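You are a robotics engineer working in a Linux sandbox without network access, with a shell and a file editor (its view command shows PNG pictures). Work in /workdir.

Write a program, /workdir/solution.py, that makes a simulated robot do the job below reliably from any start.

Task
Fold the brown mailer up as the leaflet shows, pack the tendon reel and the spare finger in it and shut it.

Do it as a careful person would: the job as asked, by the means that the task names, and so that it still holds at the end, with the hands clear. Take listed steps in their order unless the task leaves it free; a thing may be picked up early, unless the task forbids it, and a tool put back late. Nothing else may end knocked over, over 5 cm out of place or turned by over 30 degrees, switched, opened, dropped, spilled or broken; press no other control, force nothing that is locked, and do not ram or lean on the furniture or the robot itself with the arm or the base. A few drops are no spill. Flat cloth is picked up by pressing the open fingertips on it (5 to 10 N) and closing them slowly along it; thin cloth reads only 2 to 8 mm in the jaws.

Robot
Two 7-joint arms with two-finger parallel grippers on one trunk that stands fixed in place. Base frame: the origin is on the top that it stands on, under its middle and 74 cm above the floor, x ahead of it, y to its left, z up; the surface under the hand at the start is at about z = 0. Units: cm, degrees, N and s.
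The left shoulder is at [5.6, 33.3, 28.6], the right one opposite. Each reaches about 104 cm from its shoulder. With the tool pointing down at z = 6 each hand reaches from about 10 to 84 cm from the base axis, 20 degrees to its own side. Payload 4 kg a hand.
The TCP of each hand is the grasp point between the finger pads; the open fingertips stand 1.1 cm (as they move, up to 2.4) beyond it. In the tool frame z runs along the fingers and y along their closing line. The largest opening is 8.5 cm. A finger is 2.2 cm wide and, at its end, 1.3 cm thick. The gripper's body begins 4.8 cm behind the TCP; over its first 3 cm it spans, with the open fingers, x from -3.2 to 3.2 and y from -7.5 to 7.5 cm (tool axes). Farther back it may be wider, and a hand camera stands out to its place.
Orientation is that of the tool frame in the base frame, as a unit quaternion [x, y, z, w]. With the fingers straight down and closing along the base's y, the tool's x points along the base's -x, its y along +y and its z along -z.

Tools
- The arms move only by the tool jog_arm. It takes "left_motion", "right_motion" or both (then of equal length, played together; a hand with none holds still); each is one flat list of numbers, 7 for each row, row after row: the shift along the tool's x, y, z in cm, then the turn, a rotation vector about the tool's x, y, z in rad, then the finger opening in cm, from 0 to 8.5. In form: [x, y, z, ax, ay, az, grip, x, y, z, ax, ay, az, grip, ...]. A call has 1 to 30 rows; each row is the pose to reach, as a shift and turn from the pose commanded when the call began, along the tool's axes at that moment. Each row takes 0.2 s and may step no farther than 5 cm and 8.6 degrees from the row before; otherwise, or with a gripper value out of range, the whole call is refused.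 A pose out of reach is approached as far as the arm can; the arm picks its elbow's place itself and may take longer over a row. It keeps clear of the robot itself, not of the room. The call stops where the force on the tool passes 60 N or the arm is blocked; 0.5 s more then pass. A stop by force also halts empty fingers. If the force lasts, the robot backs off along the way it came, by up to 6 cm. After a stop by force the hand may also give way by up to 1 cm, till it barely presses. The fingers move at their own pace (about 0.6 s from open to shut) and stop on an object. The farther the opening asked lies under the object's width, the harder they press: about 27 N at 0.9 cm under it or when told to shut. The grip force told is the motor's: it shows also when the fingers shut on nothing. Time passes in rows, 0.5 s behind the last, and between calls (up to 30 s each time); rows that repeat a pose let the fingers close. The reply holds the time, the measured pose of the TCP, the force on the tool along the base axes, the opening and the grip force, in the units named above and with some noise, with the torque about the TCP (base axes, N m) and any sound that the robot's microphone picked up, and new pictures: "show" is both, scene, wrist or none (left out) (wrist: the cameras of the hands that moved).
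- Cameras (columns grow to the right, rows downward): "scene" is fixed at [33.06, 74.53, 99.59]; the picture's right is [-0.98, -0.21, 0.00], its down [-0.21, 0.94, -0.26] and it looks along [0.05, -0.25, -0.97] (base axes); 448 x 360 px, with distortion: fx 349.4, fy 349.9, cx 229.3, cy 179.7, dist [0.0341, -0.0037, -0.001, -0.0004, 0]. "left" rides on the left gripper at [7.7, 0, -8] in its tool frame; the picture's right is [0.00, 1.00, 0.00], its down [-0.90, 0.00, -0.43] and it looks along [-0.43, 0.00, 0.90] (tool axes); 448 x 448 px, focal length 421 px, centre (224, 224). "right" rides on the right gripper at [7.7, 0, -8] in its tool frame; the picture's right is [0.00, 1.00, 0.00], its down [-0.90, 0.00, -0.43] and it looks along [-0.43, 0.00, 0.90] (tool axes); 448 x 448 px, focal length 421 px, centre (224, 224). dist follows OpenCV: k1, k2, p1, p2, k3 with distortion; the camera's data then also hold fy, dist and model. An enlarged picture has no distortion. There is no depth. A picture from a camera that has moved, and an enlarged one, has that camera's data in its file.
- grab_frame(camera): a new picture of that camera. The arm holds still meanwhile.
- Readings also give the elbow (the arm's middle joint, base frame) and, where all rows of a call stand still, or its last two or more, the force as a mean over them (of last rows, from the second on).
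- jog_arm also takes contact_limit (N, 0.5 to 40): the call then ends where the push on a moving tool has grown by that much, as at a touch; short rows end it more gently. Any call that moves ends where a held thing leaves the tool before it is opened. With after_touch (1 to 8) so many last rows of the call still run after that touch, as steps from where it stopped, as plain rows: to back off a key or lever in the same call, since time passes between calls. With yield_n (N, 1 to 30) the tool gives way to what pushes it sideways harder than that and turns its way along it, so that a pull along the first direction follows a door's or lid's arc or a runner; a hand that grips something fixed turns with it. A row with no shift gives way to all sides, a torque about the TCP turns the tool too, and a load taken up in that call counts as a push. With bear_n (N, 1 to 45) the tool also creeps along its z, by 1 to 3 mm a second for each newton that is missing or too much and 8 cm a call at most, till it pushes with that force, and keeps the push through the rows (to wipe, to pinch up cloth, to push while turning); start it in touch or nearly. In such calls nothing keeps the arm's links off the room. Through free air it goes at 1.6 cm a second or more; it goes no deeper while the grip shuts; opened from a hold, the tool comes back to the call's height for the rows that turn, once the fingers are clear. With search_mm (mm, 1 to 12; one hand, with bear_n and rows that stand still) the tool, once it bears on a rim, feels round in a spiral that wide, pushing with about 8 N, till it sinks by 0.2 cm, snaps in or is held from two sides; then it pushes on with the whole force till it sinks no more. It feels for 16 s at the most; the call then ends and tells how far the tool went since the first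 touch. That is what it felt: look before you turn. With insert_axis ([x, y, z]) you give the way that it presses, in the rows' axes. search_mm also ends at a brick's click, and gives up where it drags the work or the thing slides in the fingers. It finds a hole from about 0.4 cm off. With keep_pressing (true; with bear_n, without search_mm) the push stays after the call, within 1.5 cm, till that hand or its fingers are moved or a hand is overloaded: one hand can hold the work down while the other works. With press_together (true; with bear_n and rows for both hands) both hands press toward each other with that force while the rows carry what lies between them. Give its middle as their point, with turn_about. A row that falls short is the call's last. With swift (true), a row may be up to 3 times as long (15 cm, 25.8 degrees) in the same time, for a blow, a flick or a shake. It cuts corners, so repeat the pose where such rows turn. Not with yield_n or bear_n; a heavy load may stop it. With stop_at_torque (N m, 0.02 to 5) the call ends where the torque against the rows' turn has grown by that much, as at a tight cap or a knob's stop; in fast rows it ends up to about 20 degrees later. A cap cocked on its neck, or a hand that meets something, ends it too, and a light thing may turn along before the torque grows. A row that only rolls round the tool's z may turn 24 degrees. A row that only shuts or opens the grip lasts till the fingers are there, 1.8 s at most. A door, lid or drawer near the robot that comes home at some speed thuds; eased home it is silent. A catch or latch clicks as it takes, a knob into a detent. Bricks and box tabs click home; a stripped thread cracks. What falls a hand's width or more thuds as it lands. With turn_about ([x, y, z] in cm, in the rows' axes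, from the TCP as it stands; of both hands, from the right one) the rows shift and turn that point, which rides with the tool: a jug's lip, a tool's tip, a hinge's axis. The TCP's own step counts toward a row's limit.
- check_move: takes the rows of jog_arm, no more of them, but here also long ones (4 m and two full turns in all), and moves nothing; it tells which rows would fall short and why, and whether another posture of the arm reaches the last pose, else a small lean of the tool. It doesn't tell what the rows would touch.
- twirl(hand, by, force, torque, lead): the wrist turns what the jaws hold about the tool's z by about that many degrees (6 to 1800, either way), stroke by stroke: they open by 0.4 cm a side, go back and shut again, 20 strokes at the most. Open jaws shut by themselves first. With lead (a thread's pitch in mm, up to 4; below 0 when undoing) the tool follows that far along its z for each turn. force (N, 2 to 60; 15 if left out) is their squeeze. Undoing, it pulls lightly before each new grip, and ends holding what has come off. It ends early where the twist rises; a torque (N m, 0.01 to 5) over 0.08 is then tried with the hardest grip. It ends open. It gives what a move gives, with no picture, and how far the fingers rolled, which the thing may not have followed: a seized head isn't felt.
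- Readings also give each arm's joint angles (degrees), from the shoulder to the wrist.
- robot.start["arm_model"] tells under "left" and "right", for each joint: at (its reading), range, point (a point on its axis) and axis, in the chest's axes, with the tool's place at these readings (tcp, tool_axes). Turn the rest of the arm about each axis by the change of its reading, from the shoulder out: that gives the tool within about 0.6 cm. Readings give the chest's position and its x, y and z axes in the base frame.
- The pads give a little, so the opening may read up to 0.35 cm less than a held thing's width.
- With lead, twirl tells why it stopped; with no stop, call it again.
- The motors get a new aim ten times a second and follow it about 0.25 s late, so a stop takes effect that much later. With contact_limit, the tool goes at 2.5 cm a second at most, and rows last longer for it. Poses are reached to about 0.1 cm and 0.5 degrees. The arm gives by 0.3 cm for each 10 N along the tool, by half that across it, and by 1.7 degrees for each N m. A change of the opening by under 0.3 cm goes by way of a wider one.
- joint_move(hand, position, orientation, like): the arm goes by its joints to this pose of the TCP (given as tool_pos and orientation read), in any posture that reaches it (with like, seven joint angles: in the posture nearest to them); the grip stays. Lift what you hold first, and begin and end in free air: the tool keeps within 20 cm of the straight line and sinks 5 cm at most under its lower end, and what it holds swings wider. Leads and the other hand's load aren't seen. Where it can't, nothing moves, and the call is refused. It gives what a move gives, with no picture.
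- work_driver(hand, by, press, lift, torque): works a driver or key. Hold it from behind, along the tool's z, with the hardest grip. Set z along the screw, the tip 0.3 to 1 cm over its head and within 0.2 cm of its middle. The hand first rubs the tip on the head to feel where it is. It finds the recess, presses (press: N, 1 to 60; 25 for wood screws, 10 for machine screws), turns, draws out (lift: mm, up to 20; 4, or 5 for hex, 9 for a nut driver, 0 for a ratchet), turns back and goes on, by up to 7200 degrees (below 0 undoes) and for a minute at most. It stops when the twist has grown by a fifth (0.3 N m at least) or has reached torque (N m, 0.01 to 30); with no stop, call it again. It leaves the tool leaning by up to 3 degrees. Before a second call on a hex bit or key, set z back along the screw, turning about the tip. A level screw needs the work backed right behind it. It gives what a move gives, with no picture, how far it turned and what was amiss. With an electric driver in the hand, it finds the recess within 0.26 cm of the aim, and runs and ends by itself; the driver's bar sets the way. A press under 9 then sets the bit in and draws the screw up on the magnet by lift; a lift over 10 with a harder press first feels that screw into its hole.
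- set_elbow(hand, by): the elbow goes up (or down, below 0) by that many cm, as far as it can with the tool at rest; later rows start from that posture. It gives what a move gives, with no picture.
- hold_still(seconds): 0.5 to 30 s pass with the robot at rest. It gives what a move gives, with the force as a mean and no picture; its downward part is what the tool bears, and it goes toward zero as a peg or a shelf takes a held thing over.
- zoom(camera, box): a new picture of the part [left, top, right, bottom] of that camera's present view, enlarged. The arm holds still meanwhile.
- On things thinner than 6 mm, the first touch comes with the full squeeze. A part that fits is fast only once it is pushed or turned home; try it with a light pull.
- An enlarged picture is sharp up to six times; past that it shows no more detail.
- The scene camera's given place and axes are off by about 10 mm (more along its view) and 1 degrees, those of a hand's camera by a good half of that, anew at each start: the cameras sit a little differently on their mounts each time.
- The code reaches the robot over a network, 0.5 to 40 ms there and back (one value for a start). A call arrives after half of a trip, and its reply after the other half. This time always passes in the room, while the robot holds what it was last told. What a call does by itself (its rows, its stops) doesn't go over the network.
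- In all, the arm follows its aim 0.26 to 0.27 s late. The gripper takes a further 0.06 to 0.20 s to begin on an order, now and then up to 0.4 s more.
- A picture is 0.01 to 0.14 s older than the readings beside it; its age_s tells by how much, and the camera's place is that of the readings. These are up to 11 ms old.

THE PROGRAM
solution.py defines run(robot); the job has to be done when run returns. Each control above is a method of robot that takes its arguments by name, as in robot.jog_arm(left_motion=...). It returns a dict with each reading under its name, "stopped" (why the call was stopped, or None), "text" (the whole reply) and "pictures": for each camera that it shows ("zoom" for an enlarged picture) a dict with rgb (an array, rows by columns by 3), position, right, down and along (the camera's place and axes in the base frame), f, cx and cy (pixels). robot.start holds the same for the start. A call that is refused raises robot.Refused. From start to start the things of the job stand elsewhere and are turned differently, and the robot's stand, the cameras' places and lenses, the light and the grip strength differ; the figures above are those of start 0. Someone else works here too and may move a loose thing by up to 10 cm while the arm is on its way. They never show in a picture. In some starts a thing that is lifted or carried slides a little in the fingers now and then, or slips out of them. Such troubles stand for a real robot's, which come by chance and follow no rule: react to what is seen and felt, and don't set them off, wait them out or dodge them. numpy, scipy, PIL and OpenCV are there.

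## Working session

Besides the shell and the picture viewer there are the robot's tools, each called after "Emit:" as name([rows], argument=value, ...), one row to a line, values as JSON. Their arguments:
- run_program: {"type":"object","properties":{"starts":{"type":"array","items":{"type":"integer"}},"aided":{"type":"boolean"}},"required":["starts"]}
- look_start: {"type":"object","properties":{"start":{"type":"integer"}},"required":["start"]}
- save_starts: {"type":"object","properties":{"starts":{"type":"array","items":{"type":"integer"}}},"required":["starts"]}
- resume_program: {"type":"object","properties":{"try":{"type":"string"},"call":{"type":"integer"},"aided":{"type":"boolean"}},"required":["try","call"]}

Start 0 reads:
t: 0.0
left_tool_pos: [21.05, 78.13, 26.01]
left_orientation: [0.0, 1.0, 0.001, 0.0]
left_wrist_force: [-0.1, -0.2, -0.1]
left_wrist_torque: [-0.01, -0.05, -0.02]
left_grip_width: 8.53
left_gripper_force: 0.1
left_joint angles: [-53.4, 26.0, 28.2, 84.1, -12.5, 72.9, -97.1]
left_elbow: [16.68, 48.07, 66.28]
right_tool_pos: [37.61, 0.02, 24.67]
right_orientation: [0.0, 1.0, 0.0, 0.0]
right_wrist_force: [-0.8, 0.3, -0.5]
right_wrist_torque: [0.01, -0.01, 0.01]
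right_grip_width: 8.52
right_gripper_force: 0.0
right_joint angles: [45.2, 23.1, -1.2, 88.6, 0.5, 68.2, 133.5]
right_elbow: [18.15, -21.64, 67.46]
chest position: [0.0, 0.0, 28.58]
chest axes: [[1.0, 0.0, 0.0], [0.0, 1.0, 0.0], [0.0, 0.0, 1.0]]
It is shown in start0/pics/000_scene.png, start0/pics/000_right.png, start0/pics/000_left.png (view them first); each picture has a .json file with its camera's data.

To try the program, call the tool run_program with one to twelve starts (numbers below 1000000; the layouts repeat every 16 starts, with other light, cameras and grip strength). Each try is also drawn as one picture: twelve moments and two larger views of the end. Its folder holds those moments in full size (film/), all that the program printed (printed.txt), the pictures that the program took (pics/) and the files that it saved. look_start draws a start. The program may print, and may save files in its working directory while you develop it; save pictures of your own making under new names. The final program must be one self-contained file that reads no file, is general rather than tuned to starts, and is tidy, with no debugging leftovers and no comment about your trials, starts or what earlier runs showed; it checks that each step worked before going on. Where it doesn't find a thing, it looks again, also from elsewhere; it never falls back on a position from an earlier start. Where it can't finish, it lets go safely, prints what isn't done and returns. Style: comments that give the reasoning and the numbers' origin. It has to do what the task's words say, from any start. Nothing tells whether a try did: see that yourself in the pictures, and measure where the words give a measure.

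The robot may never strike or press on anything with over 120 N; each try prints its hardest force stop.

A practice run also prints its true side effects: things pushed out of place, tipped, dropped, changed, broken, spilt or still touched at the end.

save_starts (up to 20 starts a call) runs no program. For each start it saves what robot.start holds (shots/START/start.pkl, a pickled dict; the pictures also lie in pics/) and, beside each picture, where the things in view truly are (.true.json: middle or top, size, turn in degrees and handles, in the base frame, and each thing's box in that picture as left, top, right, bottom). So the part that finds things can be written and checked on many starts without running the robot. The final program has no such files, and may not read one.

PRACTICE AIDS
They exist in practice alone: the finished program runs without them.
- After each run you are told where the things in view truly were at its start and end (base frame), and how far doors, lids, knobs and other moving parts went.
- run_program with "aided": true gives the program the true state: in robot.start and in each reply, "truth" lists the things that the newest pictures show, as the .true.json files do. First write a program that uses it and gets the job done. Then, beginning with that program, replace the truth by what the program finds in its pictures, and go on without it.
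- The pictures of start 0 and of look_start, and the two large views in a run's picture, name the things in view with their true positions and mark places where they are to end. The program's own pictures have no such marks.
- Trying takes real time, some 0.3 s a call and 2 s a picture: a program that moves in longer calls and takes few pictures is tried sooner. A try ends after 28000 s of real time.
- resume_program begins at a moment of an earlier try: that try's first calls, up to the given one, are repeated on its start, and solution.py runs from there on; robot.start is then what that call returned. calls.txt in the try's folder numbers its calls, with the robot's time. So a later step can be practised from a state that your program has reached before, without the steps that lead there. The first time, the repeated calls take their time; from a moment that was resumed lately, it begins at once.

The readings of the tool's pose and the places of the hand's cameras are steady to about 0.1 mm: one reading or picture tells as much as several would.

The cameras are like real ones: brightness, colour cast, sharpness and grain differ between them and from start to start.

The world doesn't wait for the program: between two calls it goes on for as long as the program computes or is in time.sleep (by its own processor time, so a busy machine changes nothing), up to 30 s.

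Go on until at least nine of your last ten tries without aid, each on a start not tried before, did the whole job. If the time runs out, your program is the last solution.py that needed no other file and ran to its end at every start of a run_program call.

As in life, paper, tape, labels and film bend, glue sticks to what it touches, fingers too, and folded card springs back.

```bash
cd /workdir; ls -laR . | head -50; nproc; free -g; python3 -c "import cv2, numpy, scipy; print(cv2.__version__, numpy.__version__, scipy.__version__)"
```

```text
.:
total 16
drwxr-xr-x  4 agent agent 4096 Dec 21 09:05 .
drwxr-xr-x 22 root  root  4096 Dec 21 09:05 ..
drwxr-xr-x  2 agent agent 4096 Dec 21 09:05 pics
drwxr-xr-x  3 agent agent 4096 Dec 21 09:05 start0

./pics:
total 8
drwxr-xr-x 2 agent agent 4096 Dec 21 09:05 .
drwxr-xr-x 4 agent agent 4096 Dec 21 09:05 ..

./start0:
total 12
drwxr-xr-x 3 agent agent 4096 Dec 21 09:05 .
drwxr-xr-x 4 agent agent 4096 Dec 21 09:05 ..
drwxr-xr-x 2 agent agent 4096 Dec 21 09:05 pics

./start0/pics:
total 716
drwxr-xr-x 2 agent agent   4096 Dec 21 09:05 .
drwxr-xr-x 3 agent agent   4096 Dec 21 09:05 ..
-rw-r--r-- 1 agent agent    187 Jan  1  1970 000_left.json
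-rw-r--r-- 1 agent agent 238797 Jan  1  1970 000_left.png
-rw-r--r-- 1 agent agent    188 Jan  1  1970 000_right.json
-rw-r--r-- 1 agent agent 215752 Jan  1  1970 000_right.png
-rw-r--r-- 1 agent agent    274 Jan  1  1970 000_scene.json
-rw-r--r-- 1 agent agent 251818 Jan  1  1970 000_scene.png
2
               total        used        free      shared  buff/cache   available
Mem:               3           0           3           0           0           3
Swap:              0           0           0
4.12.0 2.3.5 1.16.1
```

View /workdir/start0/pics/000_scene.png

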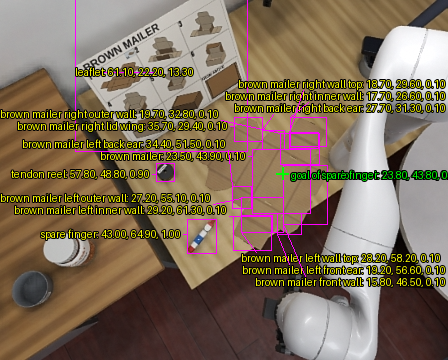

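View /workdir/start0/pics/000_right.png

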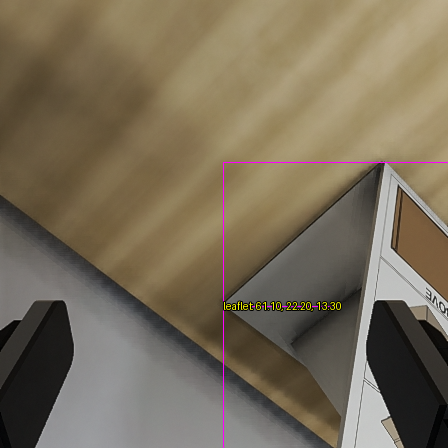

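View /workdir/start0/pics/000_left.png

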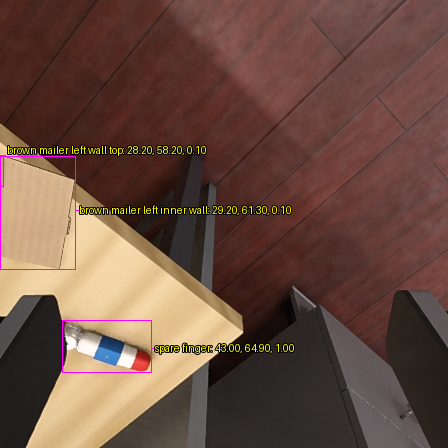

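Emit:
save_starts(starts=[0,1,2,3,4,5,6,7,8,9,10,11,12,13,14,15])

```text
shots/0: start.pkl, pics/000_scene.true.json, pics/000_right.true.json, pics/000_left.true.json
shots/1: start.pkl, pics/000_scene.true.json, pics/000_right.true.json, pics/000_left.true.json
shots/2: start.pkl, pics/000_scene.true.json, pics/000_right.true.json, pics/000_left.true.json
shots/3: start.pkl, pics/000_scene.true.json, pics/000_right.true.json, pics/000_left.true.json
shots/4: start.pkl, pics/000_scene.true.json, pics/000_right.true.json, pics/000_left.true.json
shots/5: start.pkl, pics/000_scene.true.json, pics/000_right.true.json, pics/000_left.true.json
shots/6: start.pkl, pics/000_scene.true.json, pics/000_right.true.json, pics/000_left.true.json
shots/7: start.pkl, pics/000_scene.true.json, pics/000_right.true.json, pics/000_left.true.json
shots/8: start.pkl, pics/000_scene.true.json, pics/000_right.true.json, pics/000_left.true.json
shots/9: start.pkl, pics/000_scene.true.json, pics/000_right.true.json, pics/000_left.true.json
shots/10: start.pkl, pics/000_scene.true.json, pics/000_right.true.json, pics/000_left.true.json
shots/11: start.pkl, pics/000_scene.true.json, pics/000_right.true.json, pics/000_left.true.json
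shots/12: start.pkl, pics/000_scene.true.json, pics/000_right.true.json, pics/000_left.true.json
shots/13: start.pkl, pics/000_scene.true.json, pics/000_right.true.json, pics/000_left.true.json
shots/14: start.pkl, pics/000_scene.true.json, pics/000_right.true.json, pics/000_left.true.json
shots/15: start.pkl, pics/000_scene.true.json, pics/000_right.true.json, pics/000_left.true.json
```

```bash
cd /workdir; cat start0/pics/*.json; ls -R shots | head -30
```

```text
{"position": [13.33, 78.03, 34.04], "right": [0.0015, 1.0, 0.0016], "down": [0.9028, -0.002, 0.43], "along": [0.43, 0.0009, -0.9028], "f": 420.6, "cx": 224.0, "cy": 224.0, "age_s": 0.123}{"position": [29.94, 0.09, 32.64], "right": [0.0013, 1.0, 0.001], "down": [0.903, -0.0016, 0.4297], "along": [0.4297, 0.0003, -0.903], "f": 420.6, "cx": 224.0, "cy": 224.0, "age_s": 0.116}{"position": [33.06, 74.53, 99.59], "right": [-0.977, -0.2132, 0.0], "down": [-0.2061, 0.9445, -0.2557], "along": [0.0545, -0.2498, -0.9668], "f": 349.4, "cx": 229.3, "cy": 179.7, "fy": 349.9, "dist": [0.0341, -0.0037, -0.001, -0.0004, 0], "model": "radial", "age_s": 0.108}shots:
0
1
10
11
12
13
14
15
2
3
4
5
6
7
8
9

shots/0:
pics
start.pkl

shots/0/pics:
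000_left.json
000_left.png
000_left.true.json
000_right.json
000_right.png
000_right.true.json
000_scene.json
```

```bash
cd /workdir; cat shots/0/pics/000_scene.true.json | python3 -m json.tool --compact; python3 -c "
import pickle
d=pickle.load(open('shots/0/start.pkl','rb'))
for k,v in d.items():
    if k=='pictures':
        for c,p in v.items(): print(c,{a:(b.shape if hasattr(b,'shape') else b) for a,b in p.items()})
    else: print(k,':',v)
"
```

```text
{"time_s":0.0,"things":[{"name":"brown mailer","centre":[23.5,43.9,0.1],"size":[17.4,10.2,0.2],"yaw":-108.0,"tilt":0,"foot_top_z":[0.0,0.3],"box":[252,149,310,213]},{"name":"tendon reel","centre":[57.8,48.8,0.9],"size":[5.0,5.0,1.7],"yaw":62.0,"tilt":0,"foot_top_z":[0.0,1.7],"box":[156,163,174,181]},{"name":"brown mailer inside","top":[23.8,43.8,0.3],"size":[13.2,7.6],"yaw":-108.0},{"name":"spare finger","centre":[43.0,64.9,1.0],"size":[11.5,1.8,1.9],"yaw":-116.0,"tilt":0,"foot_top_z":[0.0,1.9],"box":[187,219,216,253]},{"name":"brown mailer left inner wall","centre":[29.2,61.3,0.1],"handles":[[29.9,63.4,0.1]],"moves":"turns","axis":[0.95,-0.32,0.0],"pivot":[28.3,58.5,0.1],"now":-0.0,"shut_open":[90.0,0.0],"box":[233,216,271,250]},{"name":"brown mailer left wall top","centre":[28.2,58.2,0.1],"moves":"turns","axis":[0.95,-0.32,0.0],"pivot":[28.1,57.9,0.1],"now":-0.0,"shut_open":[90.0,0.0],"box":[241,215,272,232]},{"name":"brown mailer left front ear","centre":[19.2,56.6,0.1],"handles":[[20.1,58.0,0.1]],"moves":"turns","axis":[0.95,-0.32,0.0],"pivot":[18.3,54.5,0.1],"now":-0.0,"shut_open":[90.0,0.0],"box":[277,213,301,234]},{"name":"brown mailer left outer wall","centre":[27.2,55.1,0.1],"moves":"turns","axis":[0.95,-0.32,0.0],"pivot":[26.2,52.2,0.1],"now":-0.0,"shut_open":[90.0,0.0],"box":[241,197,283,232]},{"name":"leaflet","centre":[61.1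,22.2,13.3],"size":[42.0,19.3,26.5],"yaw":-132.0,"tilt":0,"foot_top_z":[0.0,26.5],"box":[75,-5,247,151]},{"name":"brown mailer right lid wing","centre":[35.7,29.4,0.1],"handles":[[36.0,27.0,0.1]],"moves":"turns","axis":[-0.95,0.32,0.0],"pivot":[36.2,31.5,0.1],"now":0.0,"shut_open":[90.0,0.0],"box":[234,117,262,141]},{"name":"brown mailer left back ear","centre":[34.4,51.5,0.1],"handles":[[34.6,53.2,0.1]],"moves":"turns","axis":[0.95,-0.32,0.0],"pivot":[33.9,49.3,0.1],"now":0.0,"shut_open":[90.0,0.0],"box":[232,186,251,208]},{"name":"brown mailer right back ear","centre":[27.7,31.3,0.1],"handles":[[26.8,29.8,0.1]],"moves":"turns","axis":[-0.95,0.32,0.0],"pivot":[28.6,33.3,0.1],"now":0.0,"shut_open":[90.0,0.0],"box":[262,130,284,149]},{"name":"brown mailer front wall","centre":[15.8,46.5,0.1],"moves":"turns","axis":[0.32,0.95,0.0],"pivot":[18.6,45.5,0.1],"now":0.0,"shut_open":[90.0,0.0],"box":[283,165,327,224]},{"name":"brown mailer right inner wall","centre":[17.7,26.6,0.1],"handles":[[17.0,24.5,0.1]],"moves":"turns","axis":[-0.95,0.32,0.0],"pivot":[18.6,29.4,0.1],"now":-0.0,"shut_open":[90.0,0.0],"box":[290,117,326,146]},{"name":"brown mailer right wall top","centre":[18.7,29.6,0.1],"moves":"turns","axis":[-0.95,0.32,0.0],"pivot":[18.8,29.9,0.1],"now":-0.0,"shut_open":[90.0,0.0],"box":[289,132,318,148]},{"name":"brown mailer right outer wall","centre":[19.7,32.8,0.1],"moves":"turns","axis":[-0.95,0.32,0.0],"pivot":[20.7,35.7,0.1],"now":-0.0,"shut_open":[90.0,0.0],"box":[280,133,319,164]}]}
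stopped : None
text : t: 0.0
left_tool_pos: [21.05, 78.13, 26.01]
left_orientation: [0.0, 1.0, 0.001, 0.0]
left_wrist_force: [-0.1, -0.2, -0.1]
left_wrist_torque: [-0.01, -0.05, -0.02]
left_grip_width: 8.53
left_gripper_force: 0.1
left_joint angles: [-53.4, 26.0, 28.2, 84.1, -12.5, 72.9, -97.1]
left_elbow: [16.68, 48.07, 66.28]
right_tool_pos: [37.61, 0.02, 24.67]
right_orientation: [0.0, 1.0, 0.0, 0.0]
right_wrist_force: [-0.8, 0.3, -0.5]
right_wrist_torque: [0.01, -0.01, 0.01]
right_grip_width: 8.52
right_gripper_force: 0.0
right_joint angles: [45.2, 23.1, -1.2, 88.6, 0.5, 68.2, 133.5]
right_elbow: [18.15, -21.64, 67.46]
chest position: [0.0, 0.0, 28.58]
chest axes: [[1.0, 0.0, 0.0], [0.0, 1.0, 0.0], [0.0, 0.0, 1.0]]
t : 0.0
left_tool_pos : [21.05, 78.13, 26.01]
left_orientation : [0.0, 1.0, 0.001, 0.0]
left_wrist_force : [-0.1, -0.2, -0.1]
left_wrist_torque : [-0.01, -0.05, -0.02]
left_grip_width : 8.53
left_gripper_force : 0.1
left_joint angles : [-53.4, 26.0, 28.2, 84.1, -12.5, 72.9, -97.1]
left_elbow : [16.68, 48.07, 66.28]
right_tool_pos : [37.61, 0.02, 24.67]
right_orientation : [0.0, 1.0, 0.0, 0.0]
right_wrist_force : [-0.8, 0.3, -0.5]
right_wrist_torque : [0.01, -0.01, 0.01]
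right_grip_width : 8.52
right_gripper_force : 0.0
right_joint angles : [45.2, 23.1, -1.2, 88.6, 0.5, 68.2, 133.5]
right_elbow : [18.15, -21.64, 67.46]
chest position : [0.0, 0.0, 28.58]
chest axes : [[1.0, 0.0, 0.0], [0.0, 1.0, 0.0], [0.0, 0.0, 1.0]]
scene {'position': (3,), 'right': (3,), 'down': (3,), 'along': (3,), 'f': 349.4, 'cx': 229.3, 'cy': 179.7, 'fy': 349.9, 'dist': (5,), 'model': 'radial', 'age_s': 0.108, 'rgb': (360, 448, 3)}
right {'position': (3,), 'right': (3,), 'down': (3,), 'along': (3,), 'f': 420.6, 'cx': 224.0, 'cy': 224.0, 'age_s': 0.116, 'rgb': (448, 448, 3)}
left {'position': (3,), 'right': (3,), 'down': (3,), 'along': (3,), 'f': 420.6, 'cx': 224.0, 'cy': 224.0, 'age_s': 0.123, 'rgb': (448, 448, 3)}
arm_model : {'left': {'at': [-53.39, 25.99, 28.25, 84.13, -12.53, 72.95, -97.1], 'range': [[-175.0, 175.0], [-126.0, 126.0], [-175.0, 175.0], [2.0, 145.0], [-175.0, 175.0], [-117.0, 117.0], [-175.0, 175.0]], 'point': [[6.0, 33.0, -12.83], [5.57, 33.32, 0.0], [10.55, 41.1, 18.91], [16.66, 48.38, 37.69], [19.75, 68.05, 31.47], [21.02, 78.1, 28.38], [21.04, 78.12, 11.63]], 'axis': [[0.0, 0.0, -1.0], [-0.8028, 0.5963, 0.0], [0.2613, 0.3517, 0.8989], [-0.9608, 0.1838, 0.2074], [0.1185, 0.949, -0.2921], [-0.9923, 0.1238, -0.0002], [0.0003, 0.0012, -1.0]], 'slides': [False, False, False, False, False, False, False], 'tcp': [21.05, 78.13, -2.57], 'tool_axes': [[-1.0, 0.0003, -0.0003], [0.0003, 1.0, 0.0012], [0.0003, 0.0012, -1.0]]}, 'right': {'at': [45.2, 23.14, -1.23, 88.64, 0.5, 68.19, 133.48], 'range': [[-175.0, 175.0], [-126.0, 126.0], [-175.0, 175.0], [2.0, 145.0], [-175.0, 175.0], [-117.0, 117.0], [-175.0, 175.0]], 'point': [[6.0, -33.0, -12.83], [6.38, -33.38, 0.0], [12.66, -27.96, 19.35], [18.02, -21.66, 38.7], [30.88, -7.17, 30.98], [37.63, -0.02, 27.05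], [37.63, 0.01, 10.3]], 'axis': [[0.0, 0.0, 1.0], [-0.7096, 0.7047, 0.0], [-0.2769, -0.2788, -0.9196], [-0.7234, 0.6904, 0.0085], [-0.639, -0.674, 0.3708], [-0.7256, 0.6881, 0.0003], [-0.0003, -0.0007, 1.0]], 'slides': [False, False, False, False, False, False, False], 'tcp': [37.63, 0.02, -3.9], 'tool_axes': [[-1.0, 0.0, -0.0003], [0.0, 1.0, 0.0007], [0.0003, 0.0007, -1.0]]}}
```

```bash
cd /workdir; mkdir -p v; python3 -c "
from PIL import Image
W=Image.new('RGB',(448*4,360*4))
for i in range(16):
    W.paste(Image.open(f'shots/{i}/pics/000_scene.png'),((i%4)*448,(i//4)*360))
W.save('v/all.png')
Image.open('shots/0/pics/000_scene.png').resize((1344,1080),Image.LANCZOS).save('v/s0.png')
"
```

```text
(no output)
```

View /workdir/v/all.png

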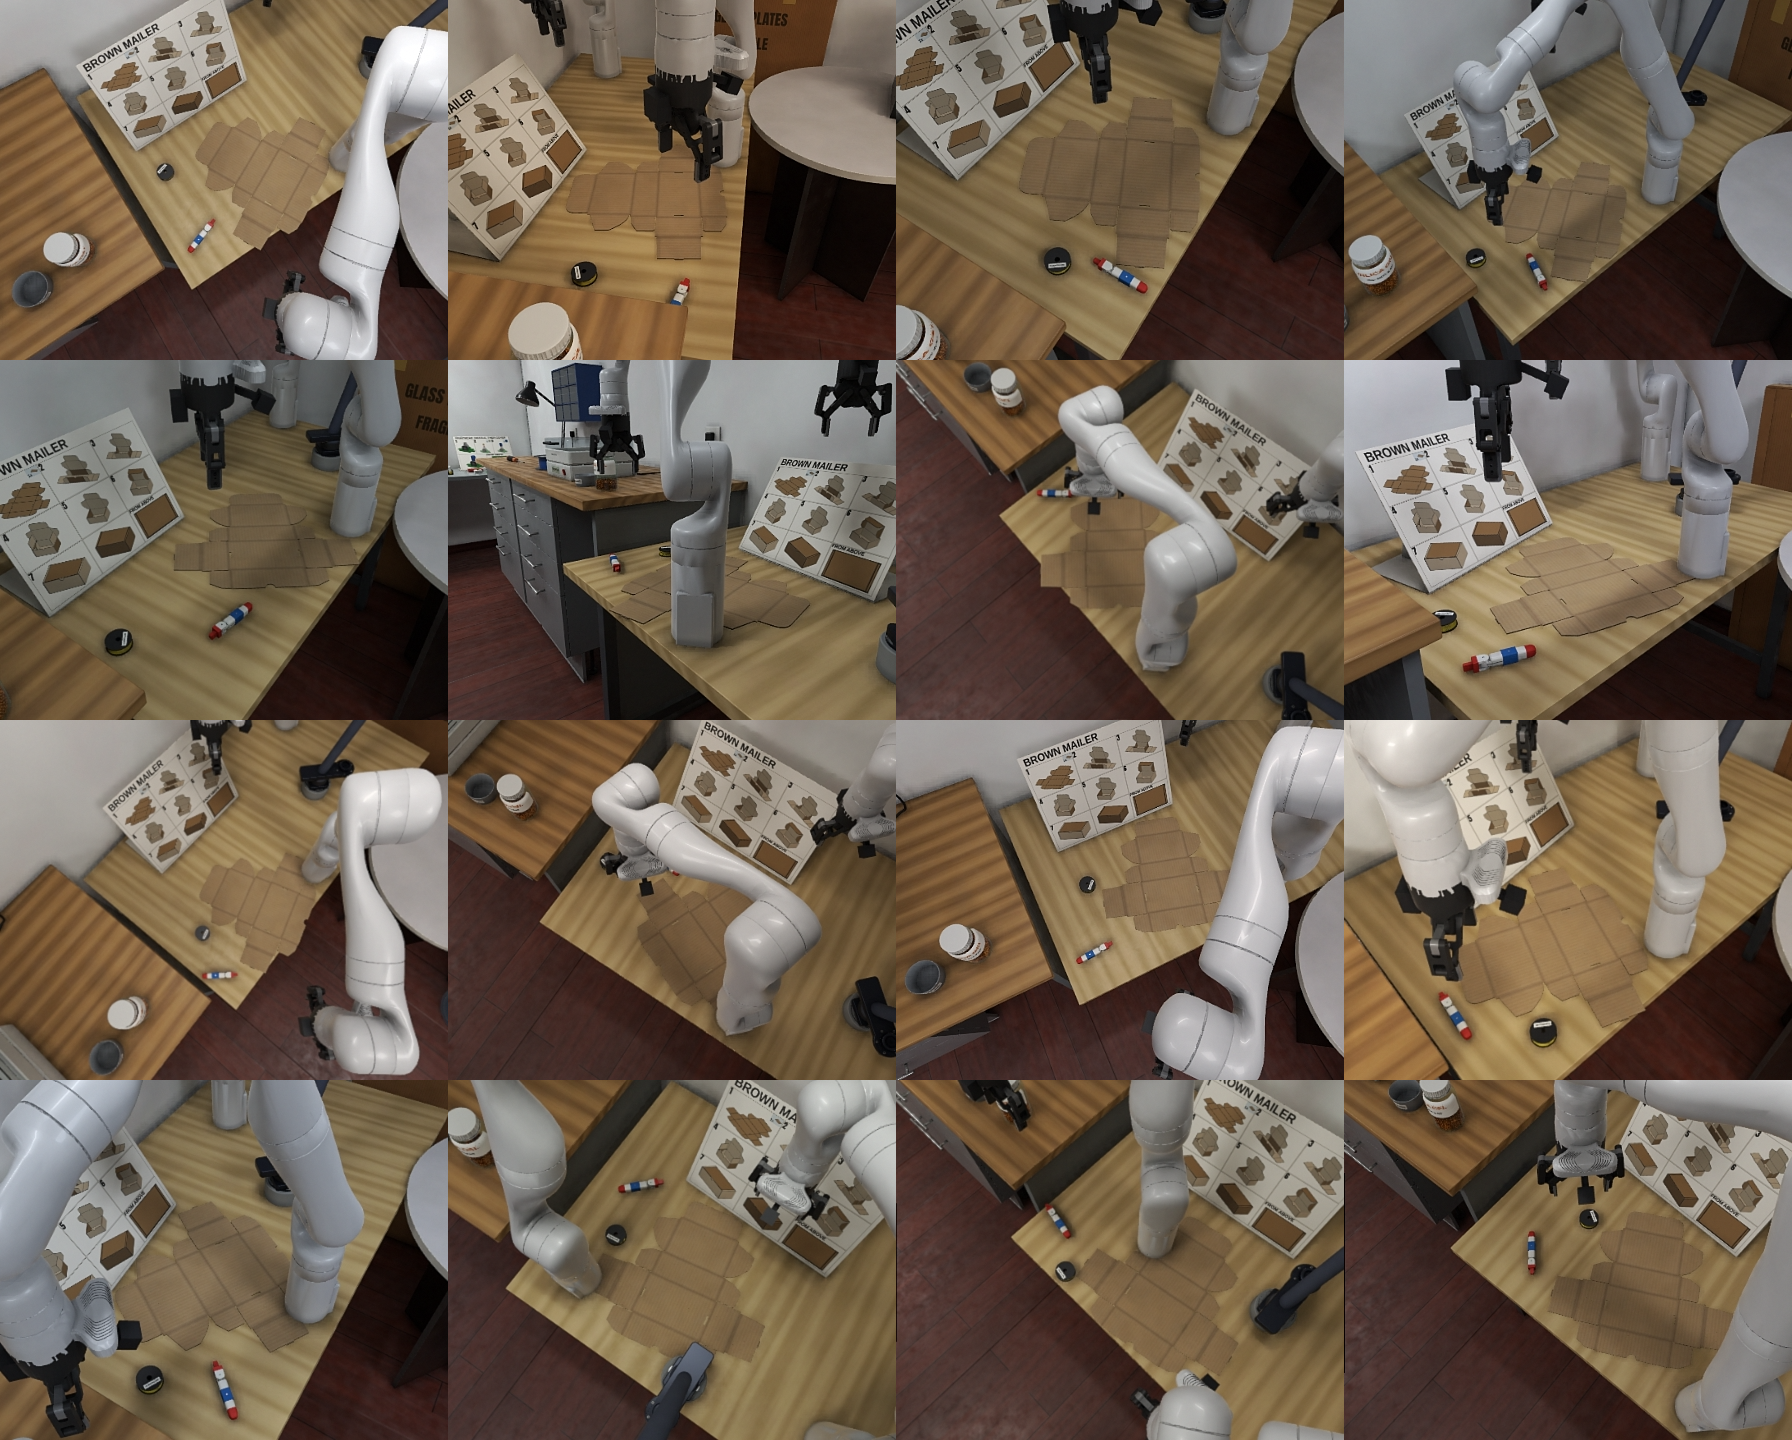

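View /workdir/v/s0.png

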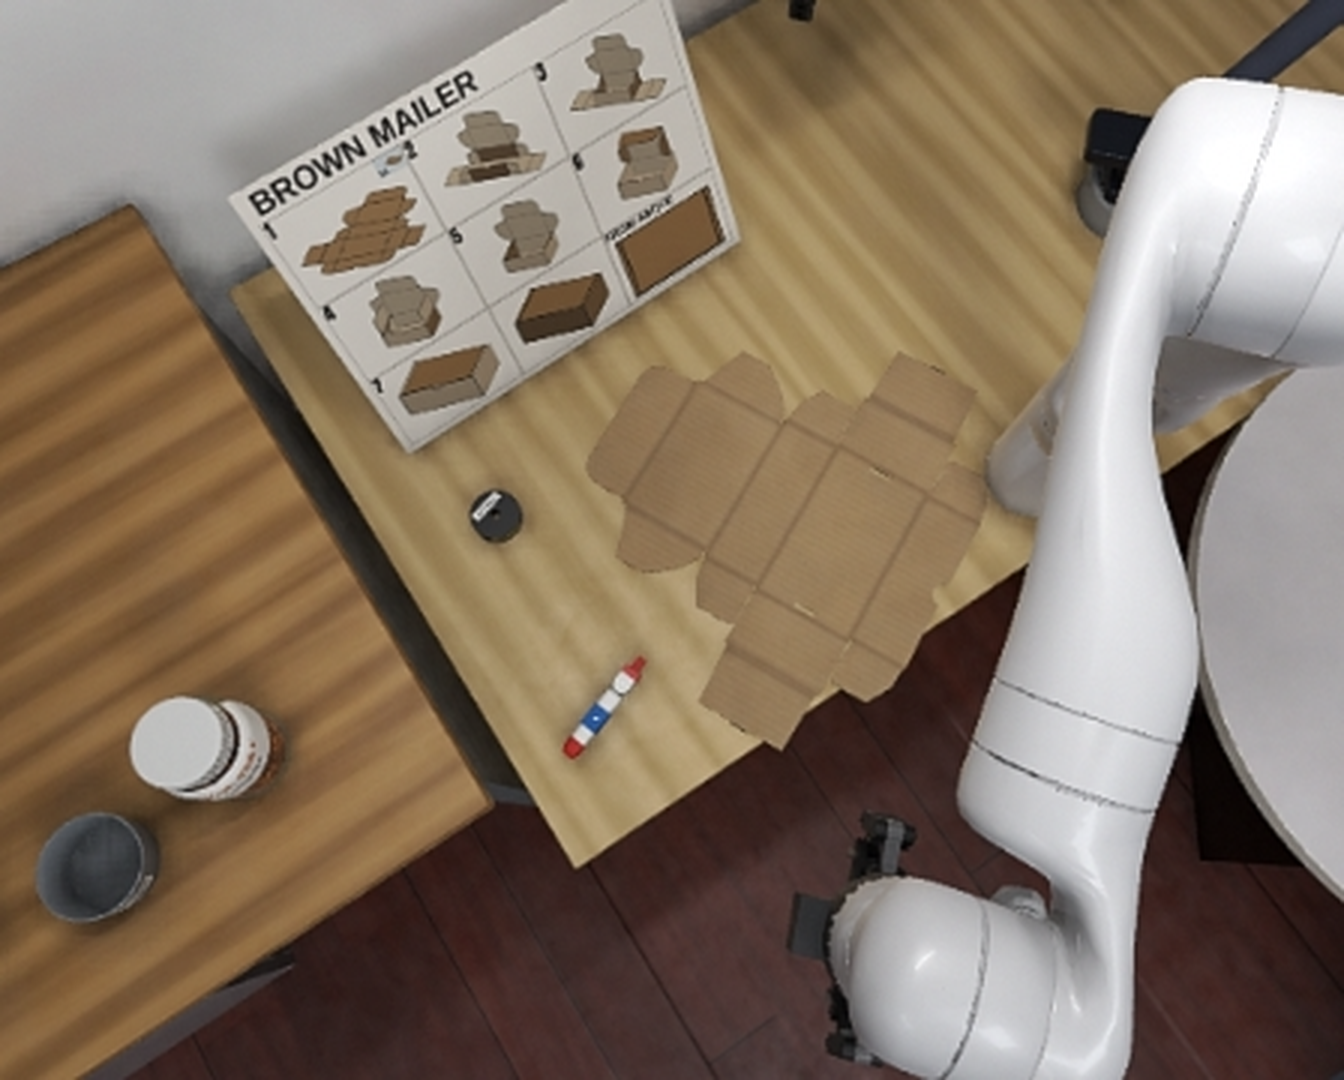

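```bash
cd /workdir; cat > tab.py <<'E'
import json,pickle,numpy as np
for s in range(16):
    T={}
    for c in ['scene','left','right']:
        for t in json.load(open(f'shots/{s}/pics/000_{c}.true.json'))['things']: T[t['name']]=t
    d=pickle.load(open(f'shots/{s}/start.pkl','rb'))
    print(s,'L',d['left_tool_pos'],'R',d['right_tool_pos'],'cam',d['pictures']['scene']['position'], d['chest position'], d['arm_model']['left']['point'][0], d['arm_model']['right']['point'][0])
    for n in ['brown mailer','tendon reel','spare finger','leaflet']:
        if n in T: print('    ',n,T[n]['centre'],T[n]['size'],T[n]['yaw'])
    print('    other',[n for n in T if not n.startswith('brown') and n not in ['tendon reel','spare finger','leaflet']])
names=set()
for s in range(16):
    for c in ['scene','left','right']:
        for t in json.load(open(f'shots/{s}/pics/000_{c}.true.json'))['things']: names.add(t['name'])
print(sorted(names))
E
python3 tab.py
```

```text
0 L [21.05, 78.13, 26.01] R [37.61, 0.02, 24.67] cam [33.06 74.53 99.59] [0.0, 0.0, 28.58] [6.0, 33.0, -12.83] [6.0, -33.0, -12.83]
     brown mailer [23.5, 43.9, 0.1] [17.4, 10.2, 0.2] -108.0
     tendon reel [57.8, 48.8, 0.9] [5.0, 5.0, 1.7] 62.0
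     spare finger [43.0, 64.9, 1.0] [11.5, 1.8, 1.9] -116.0
     leaflet [61.1, 22.2, 13.3] [42.0, 19.3, 26.5] -132.0
    other []
1 L [41.08, 63.02, 31.25] R [37.34, 4.46, 31.26] cam [ 71.58 105.12  68.92] [-0.01, -0.02, 28.58] [6.0, 33.0, -12.83] [6.0, -33.0, -12.83]
     brown mailer [24.4, 38.9, 0.1] [17.4, 10.2, 0.2] -125.0
     tendon reel [54.5, 49.3, 0.9] [5.0, 5.0, 1.7] 73.0
     spare finger [43.5, 65.4, 1.0] [11.5, 1.8, 1.9] -147.0
     leaflet [57.0, 15.4, 13.3] [42.0, 19.3, 26.5] -140.0
    other ['lid', 'silica gel jar']
2 L [37.88, 45.03, 33.34] R [37.59, 1.95, 31.73] cam [44.98 97.91 88.22] [-0.01, -0.01, 28.58] [6.0, 33.0, -12.83] [6.0, -33.0, -12.83]
     brown mailer [27.5, 43.4, 0.1] [17.4, 10.2, 0.2] -108.0
     tendon reel [49.2, 59.3, 0.9] [5.0, 5.0, 1.7] 172.0
     spare finger [38.3, 64.7, 1.0] [11.5, 1.8, 1.9] -44.0
     leaflet [57.6, 15.3, 13.3] [42.0, 19.3, 26.5] -138.0
    other []
3 L [45.21, 60.14, 23.78] R [37.3, 4.71, 32.54] cam [ 25.57 132.35 104.5 ] [0.01, 0.0, 28.58] [6.0, 33.0, -12.83] [6.0, -33.0, -12.83]
     brown mailer [27.3, 42.4, 0.1] [17.4, 10.2, 0.2] -99.0
     tendon reel [54.5, 58.3, 0.9] [5.0, 5.0, 1.7] -154.0
     spare finger [38.5, 62.0, 1.0] [11.5, 1.8, 1.9] 118.0
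     leaflet [56.8, 19.4, 13.3] [42.0, 19.3, 26.5] -128.0
    other ['silica gel jar', 'lid']
4 L [43.43, 55.69, 32.58] R [36.93, 7.16, 26.03] cam [ 49.73 115.04  64.62] [-0.02, 0.0, 28.58] [6.0, 33.0, -12.83] [6.0, -33.0, -12.83]
     brown mailer [29.5, 40.4, 0.1] [17.4, 10.2, 0.2] 173.0
     tendon reel [62.4, 61.5, 0.9] [5.0, 5.0, 1.7] -93.0
     spare finger [40.8, 59.9, 1.0] [11.5, 1.8, 1.9] 36.0
    other []
5 L [46.1, 59.47, 23.96] R [37.45, 3.72, 34.1] cam [-53.87  27.05  35.38] [-0.03, 0.01, 28.58] [6.0, 33.0, -12.83] [6.0, -33.0, -12.83]
     brown mailer [28.1, 37.4, 0.1] [17.4, 10.2, 0.2] 152.0
     tendon reel [47.4, 46.3, 0.9] [5.0, 5.0, 1.7] 112.0
     spare finger [35.7, 58.2, 1.0] [11.5, 1.8, 1.9] -154.0
     leaflet [45.4, 5.0, 13.3] [42.0, 19.3, 26.5] -139.0
    other ['silica gel jar', 'lid', 'desiccant pot']
6 L [37.59, 48.98, 31.59] R [37.45, 3.42, 25.41] cam [ -6.35  42.16 130.21] [0.0, -0.0, 28.57] [6.0, 33.0, -12.83] [6.0, -33.0, -12.83]
     brown mailer [28.7, 44.7, 0.1] [17.4, 10.2, 0.2] -84.0
     tendon reel [58.1, 48.9, 0.9] [5.0, 5.0, 1.7] -175.0
     spare finger [49.9, 63.7, 1.0] [11.5, 1.8, 1.9] -88.0
     leaflet [53.2, 13.4, 13.3] [42.0, 19.3, 26.5] -126.0
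    other []
7 L [42.62, 62.01, 31.63] R [37.45, 3.55, 33.05] cam [ 31.74 125.96  49.39] [0.0, 0.02, 28.58] [6.0, 33.0, -12.83] [6.0, -33.0, -12.83]
     brown mailer [27.7, 42.6, 0.1] [17.4, 10.2, 0.2] -152.0
     tendon reel [55.9, 53.7, 0.9] [5.0, 5.0, 1.7] -5.0
     spare finger [44.3, 64.1, 1.0] [11.5, 1.8, 1.9] 22.0
     leaflet [58.0, 20.4, 13.3] [42.0, 19.3, 26.5] -123.0
    other []
8 L [20.78, 78.16, 24.98] R [36.93, 7.34, 30.62] cam [ 37.73  68.72 100.71] [0.01, 0.01, 28.59] [6.0, 33.0, -12.83] [6.0, -33.0, -12.83]
     brown mailer [21.5, 45.5, 0.1] [17.4, 10.2, 0.2] -120.0
     tendon reel [47.4, 50.9, 0.9] [5.0, 5.0, 1.7] -120.0
     spare finger [42.9, 65.3, 1.0] [11.5, 1.8, 1.9] 176.0
     leaflet [51.0, 6.7, 13.3] [42.0, 19.3, 26.5] -138.0
    other ['lid']
9 L [38.15, 48.4, 33.68] R [37.44, 3.81, 30.9] cam [ -1.95  48.67 131.71] [-0.0, -0.01, 28.58] [6.0, 33.0, -12.83] [6.0, -33.0, -12.83]
     brown mailer [26.4, 39.6, 0.1] [17.4, 10.2, 0.2] -158.0
     tendon reel [55.7, 57.7, 0.9] [5.0, 5.0, 1.7] -153.0
     spare finger [52.3, 42.0, 1.0] [11.5, 1.8, 1.9] 34.0
     leaflet [59.7, 15.3, 13.3] [42.0, 19.3, 26.5] -138.0
    other ['lid']
10 L [20.8, 78.16, 31.29] R [37.53, 2.55, 25.71] cam [28.46 78.28 97.44] [0.02, -0.0, 28.58] [6.0, 33.0, -12.83] [6.0, -33.0, -12.83]
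     brown mailer [27.9, 39.6, 0.1] [17.4, 10.2, 0.2] -151.0
     tendon reel [53.4, 45.9, 0.9] [5.0, 5.0, 1.7] -89.0
     spare finger [43.7, 64.9, 1.0] [11.5, 1.8, 1.9] -131.0
     leaflet [58.6, 16.8, 13.3] [42.0, 19.3, 26.5] -135.0
    other []
11 L [39.56, 57.94, 29.36] R [37.56, 2.27, 24.55] cam [21.27 95.65 81.48] [0.01, 0.01, 28.56] [6.0, 33.0, -12.83] [6.0, -33.0, -12.83]
     brown mailer [24.4, 33.0, 0.1] [17.4, 10.2, 0.2] -64.0
     tendon reel [29.9, 56.1, 0.9] [5.0, 5.0, 1.7] 11.0
     spare finger [46.9, 53.6, 1.0] [11.5, 1.8, 1.9] -49.0
     leaflet [47.5, 7.9, 13.3] [42.0, 19.3, 26.5] -124.0
    other ['silica gel jar']
12 L [47.63, 53.45, 26.81] R [37.61, 0.65, 31.08] cam [35.04 82.54 83.4 ] [0.0, 0.0, 28.57] [6.0, 33.0, -12.83] [6.0, -33.0, -12.83]
     brown mailer [17.5, 20.1, 0.1] [17.4, 10.2, 0.2] -76.0
     tendon reel [40.1, 41.9, 0.9] [5.0, 5.0, 1.7] -162.0
     spare finger [27.2, 47.2, 1.0] [11.5, 1.8, 1.9] -86.0
     leaflet [47.7, 7.7, 13.3] [42.0, 19.3, 26.5] -130.0
    other ['lid', 'silica gel jar']
13 L [42.39, 53.5, 33.46] R [37.49, 3.18, 23.77] cam [ -1.29   2.16 101.8 ] [-0.0, -0.01, 28.59] [6.0, 33.0, -12.83] [6.0, -33.0, -12.83]
     brown mailer [12.5, 10.9, 0.1] [17.4, 10.2, 0.2] -80.0
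     tendon reel [18.9, 32.5, 0.9] [5.0, 5.0, 1.7] -85.0
     spare finger [33.0, 35.0, 1.0] [11.5, 1.8, 1.9] -45.0
     leaflet [49.2, 5.1, 13.3] [42.0, 19.3, 26.5] -93.0
    other ['lid', 'silica gel jar']
14 L [37.45, -3.72, 24.45] R [16.93, -66.27, 32.27] cam [ 39.6  -11.    98.95] [-0.02, -0.0, 28.59] [6.0, 33.0, -12.83] [6.0, -33.0, -12.83]
     brown mailer [19.0, -21.0, 0.1] [17.4, 10.2, 0.2] 99.0
     tendon reel [28.0, -43.8, 0.9] [5.0, 5.0, 1.7] 81.0
     spare finger [19.8, -55.6, 1.0] [11.5, 1.8, 1.9] -101.0
    other ['lid', 'silica gel jar', 'desiccant pot']
15 L [43.55, 54.29, 32.14] R [37.19, 5.56, 26.25] cam [ 2.6  58.17 95.63] [0.0, -0.0, 28.59] [6.0, 33.0, -12.83] [6.0, -33.0, -12.83]
     brown mailer [28.1, 41.9, 0.1] [17.4, 10.2, 0.2] -109.0
     tendon reel [53.7, 51.0, 0.9] [5.0, 5.0, 1.7] 12.0
     spare finger [45.7, 66.3, 1.0] [11.5, 1.8, 1.9] 177.0
     leaflet [61.9, 21.8, 13.3] [42.0, 19.3, 26.5] -141.0
    other []
['brown mailer', 'brown mailer back wall', 'brown mailer front wall', 'brown mailer inside', 'brown mailer left back ear', 'brown mailer left front ear', 'brown mailer left inner wall', 'brown mailer left lid wing', 'brown mailer left outer wall', 'brown mailer left wall top', 'brown mailer lid', 'brown mailer right back ear', 'brown mailer right front ear', 'brown mailer right inner wall', 'brown mailer right lid wing', 'brown mailer right outer wall', 'brown mailer right wall top', 'brown mailer tuck flap', 'desiccant pot', 'leaflet', 'lid', 'silica gel jar', 'spare finger', 'tendon reel']
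```

```bash
cd /workdir; cat > solution.py <<'E'
import numpy as np
from PIL import Image
def run(robot):
    def z(name,cam,box):
        r=robot.zoom(camera=cam,box=box)
        p=r['pictures']['zoom']
        print(name,{k:(v.shape if k=='rgb' else v) for k,v in p.items()})
        Image.fromarray(p['rgb']).save(name+'.png')
    z('leaf','scene',[70,0,250,155])
    z('l1','scene',[75,30,150,105])
    z('l2','scene',[130,15,205,90])
    z('l3','scene',[170,0,245,75])
    z('l4','scene',[100,75,175,150])
    z('l5','scene',[150,50,225,125])
    z('l6','scene',[180,30,255,105])
    z('blank','scene',[185,105,340,260])
    print(robot.start.get('truth'))
    print([a for a in dir(robot) if not a.startswith('_')])
E
cat > geo.py <<'E'
import json,numpy as np
for s in [2,10,15,13]:
    T={}
    for c in ['scene','left','right']:
        for t in json.load(open(f'shots/{s}/pics/000_{c}.true.json'))['things']: T[t['name']]=t
    c=np.array(T['brown mailer']['centre']); a=np.radians(T['brown mailer']['yaw'])
    R=np.array([[np.cos(a),np.sin(a),0],[-np.sin(a),np.cos(a),0],[0,0,1]])
    c[2]=0
    print(s)
    for n in sorted(T):
        if n.startswith('brown'):
            t=T[n]
            print(' ',n[13:].ljust(18),{k:(np.round((R@(np.array(v)-c).T).T,2).tolist()) for k,v in t.items() if k in('centre','top','handles','pivot')},np.round(R@t['axis'],2) if 'axis' in t else '',t.get('shut_open'))
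E
python3 geo.py
```

```text
2
                     {'centre': [0.0, 0.0, 0.1]}  None
  back wall          {'centre': [-0.03, 8.19, 0.1], 'pivot': [0.01, 5.15, 0.1]} [ 1. -0.  0.] [90.0, 0.0]
  front wall         {'centre': [0.0, -8.1, 0.1], 'pivot': [-0.04, -5.06, 0.1]} [-1.  0.  0.] [90.0, 0.0]
  inside             {'top': [-0.03, 0.41, 0.3]}  None
  left back ear      {'centre': [-10.6, 8.02, 0.1], 'handles': [[-12.37, 7.65, 0.1]], 'pivot': [-8.35, 8.22, 0.1]} [0. 1. 0.] [90.0, 0.0]
  left inner wall    {'centre': [-18.31, 0.04, 0.1], 'handles': [[-20.52, 0.06, 0.1]], 'pivot': [-15.37, 0.05, 0.1]} [0. 1. 0.] [90.0, 0.0]
  left lid wing      {'centre': [-9.9, 16.23, 0.1], 'handles': [[-12.11, 17.2, 0.1]], 'pivot': [-7.75, 16.09, 0.1]} [0. 1. 0.] [90.0, 0.0]
  left outer wall    {'centre': [-11.8, 0.06, 0.1], 'pivot': [-8.73, 0.0, 0.1]} [0. 1. 0.] [90.0, 0.0]
  left wall top      {'centre': [-15.05, 0.05, 0.1], 'pivot': [-14.74, 0.05, 0.1]} [0. 1. 0.] [90.0, 0.0]
  lid                {'centre': [-0.0, 16.19, 0.1], 'pivot': [0.05, 11.16, 0.1]} [ 1. -0.  0.] [90.0, 0.0]
  right back ear     {'centre': [10.65, 7.98, 0.1], 'handles': [[12.36, 7.59, 0.1]], 'pivot': [8.47, 8.22, 0.1]} [-0. -1.  0.] [90.0, 0.0]
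  right lid wing     {'centre': [9.99, 16.18, 0.1], 'handles': [[12.18, 17.21, 0.1]], 'pivot': [7.71, 16.07, 0.1]} [-0. -1.  0.] [90.0, 0.0]
  tuck flap          {'centre': [0.02, 23.88, 0.1], 'handles': [[0.04, 25.77, 0.1]], 'pivot': [0.07, 21.16, 0.1]} [ 1. -0.  0.] [90.0, 0.0]
10
                     {'centre': [0.0, 0.0, 0.1]}  None
  back wall          {'centre': [0.03, 8.1, 0.1], 'pivot': [0.08, 5.1, 0.1]} [ 1.   -0.01  0.  ] [90.0, 0.0]
  front wall         {'centre': [0.06, -8.15, 0.1], 'pivot': [0.0, -5.15, 0.1]} [-1.    0.01  0.  ] [90.0, 0.0]
  inside             {'top': [-0.03, 0.36, 0.3]}  None
  left back ear      {'centre': [-10.67, 7.97, 0.1], 'handles': [[-12.26, 7.59, 0.1]], 'pivot': [-8.38, 8.19, 0.1]} [0.01 1.   0.  ] [90.0, 0.0]
  left front ear     {'centre': [-10.64, -8.05, 0.1], 'handles': [[-12.32, -7.58, 0.1]], 'pivot': [-8.36, -8.28, 0.1]} [0.01 1.   0.  ] [90.0, 0.0]
  left lid wing      {'centre': [-9.87, 16.22, 0.1], 'handles': [[-12.07, 17.21, 0.1]], 'pivot': [-7.69, 16.04, 0.1]} [0.01 1.   0.  ] [90.0, 0.0]
  lid                {'centre': [0.01, 16.11, 0.1], 'pivot': [0.03, 11.19, 0.1]} [ 1.   -0.01  0.  ] [90.0, 0.0]
  right back ear     {'centre': [10.68, 7.92, 0.1], 'handles': [[12.41, 7.53, 0.1]], 'pivot': [8.45, 8.23, 0.1]} [-0.01 -1.    0.  ] [90.0, 0.0]
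  right lid wing     {'centre': [10.0, 16.18, 0.1], 'handles': [[12.14, 17.16, 0.1]], 'pivot': [7.75, 16.05, 0.1]} [-0.01 -1.    0.  ] [90.0, 0.0]
  tuck flap          {'centre': [0.07, 23.85, 0.1], 'handles': [[0.06, 25.69, 0.1]], 'pivot': [0.05, 21.13, 0.1]} [ 1.   -0.01  0.  ] [90.0, 0.0]
15
                     {'centre': [0.0, 0.0, 0.1]}  None
  back wall          {'centre': [-0.05, 8.13, 0.1], 'pivot': [0.04, 5.09, 0.1]} [1.   0.01 0.  ] [90.0, 0.0]
  inside             {'top': [0.06, 0.44, 0.3]}  None
  left back ear      {'centre': [-10.64, 7.86, 0.1], 'handles': [[-12.31, 7.5, 0.1]], 'pivot': [-8.4, 8.11, 0.1]} [-0.01  1.    0.  ] [90.0, 0.0]
  left inner wall    {'centre': [-18.25, -0.15, 0.1], 'handles': [[-20.46, -0.17, 0.1]], 'pivot': [-15.31, -0.09, 0.1]} [-0.01  1.    0.  ] [90.0, 0.0]
  left lid wing      {'centre': [-9.99, 16.12, 0.1], 'handles': [[-12.22, 17.05, 0.1]], 'pivot': [-7.81, 15.92, 0.1]} [-0.01  1.    0.  ] [90.0, 0.0]
  left outer wall    {'centre': [-11.7, -0.12, 0.1], 'pivot': [-8.63, -0.12, 0.1]} [-0.01  1.    0.  ] [90.0, 0.0]
  left wall top      {'centre': [-14.99, -0.08, 0.1], 'pivot': [-14.67, -0.08, 0.1]} [-0.01  1.    0.  ] [90.0, 0.0]
  lid                {'centre': [-0.06, 16.16, 0.1], 'pivot': [-0.05, 11.19, 0.1]} [1.   0.01 0.  ] [90.0, 0.0]
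  right back ear     {'centre': [10.67, 8.01, 0.1], 'handles': [[12.38, 7.65, 0.1]], 'pivot': [8.36, 8.27, 0.1]} [ 0.01 -1.    0.  ] [90.0, 0.0]
  right inner wall   {'centre': [18.37, 0.09, 0.1], 'handles': [[20.59, 0.11, 0.1]], 'pivot': [15.4, 0.12, 0.1]} [ 0.01 -1.    0.  ] [90.0, 0.0]
  right lid wing     {'centre': [9.83, 16.29, 0.1], 'handles': [[12.04, 17.26, 0.1]], 'pivot': [7.68, 16.08, 0.1]} [ 0.01 -1.    0.  ] [90.0, 0.0]
  right wall top     {'centre': [15.08, 0.12, 0.1], 'pivot': [14.77, 0.11, 0.1]} [ 0.01 -1.    0.  ] [90.0, 0.0]
13
                     {'centre': [0.0, 0.0, 0.1]}  None
  back wall          {'centre': [0.01, 8.12, 0.1], 'pivot': [-0.02, 5.08, 0.1]} [ 1. -0.  0.] [90.0, 0.0]
  inside             {'top': [-0.05, 0.31, 0.3]}  None
  left lid wing      {'centre': [-9.83, 16.25, 0.1], 'handles': [[-11.99, 17.24, 0.1]], 'pivot': [-7.63, 16.07, 0.1]} [0. 1. 0.] [90.0, 0.0]
  lid                {'centre': [0.1, 16.13, 0.1], 'pivot': [0.04, 11.16, 0.1]} [ 1. -0.  0.] [90.0, 0.0]
  right back ear     {'centre': [10.73, 7.86, 0.1], 'handles': [[12.38, 7.46, 0.1]], 'pivot': [8.43, 8.06, 0.1]} [-0. -1.  0.] [90.0, 0.0]
  right inner wall   {'centre': [18.25, -0.17, 0.1], 'handles': [[20.48, -0.16, 0.1]], 'pivot': [15.3, -0.16, 0.1]} [-0. -1.  0.] [90.0, 0.0]
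  right lid wing     {'centre': [10.05, 16.1, 0.1], 'handles': [[12.24, 17.03, 0.1]], 'pivot': [7.79, 15.99, 0.1]} [-0. -1.  0.] [90.0, 0.0]
  right outer wall   {'centre': [11.75, -0.14, 0.1], 'pivot': [8.71, -0.11, 0.1]} [-0. -1.  0.] [90.0, 0.0]
  right wall top     {'centre': [15.01, -0.11, 0.1], 'pivot': [14.7, -0.15, 0.1]} [-0. -1.  0.] [90.0, 0.0]
  tuck flap          {'centre': [0.14, 23.84, 0.1], 'handles': [[0.16, 25.66, 0.1]], 'pivot': [0.17, 21.09, 0.1]} [ 1. -0.  0.] [90.0, 0.0]
```

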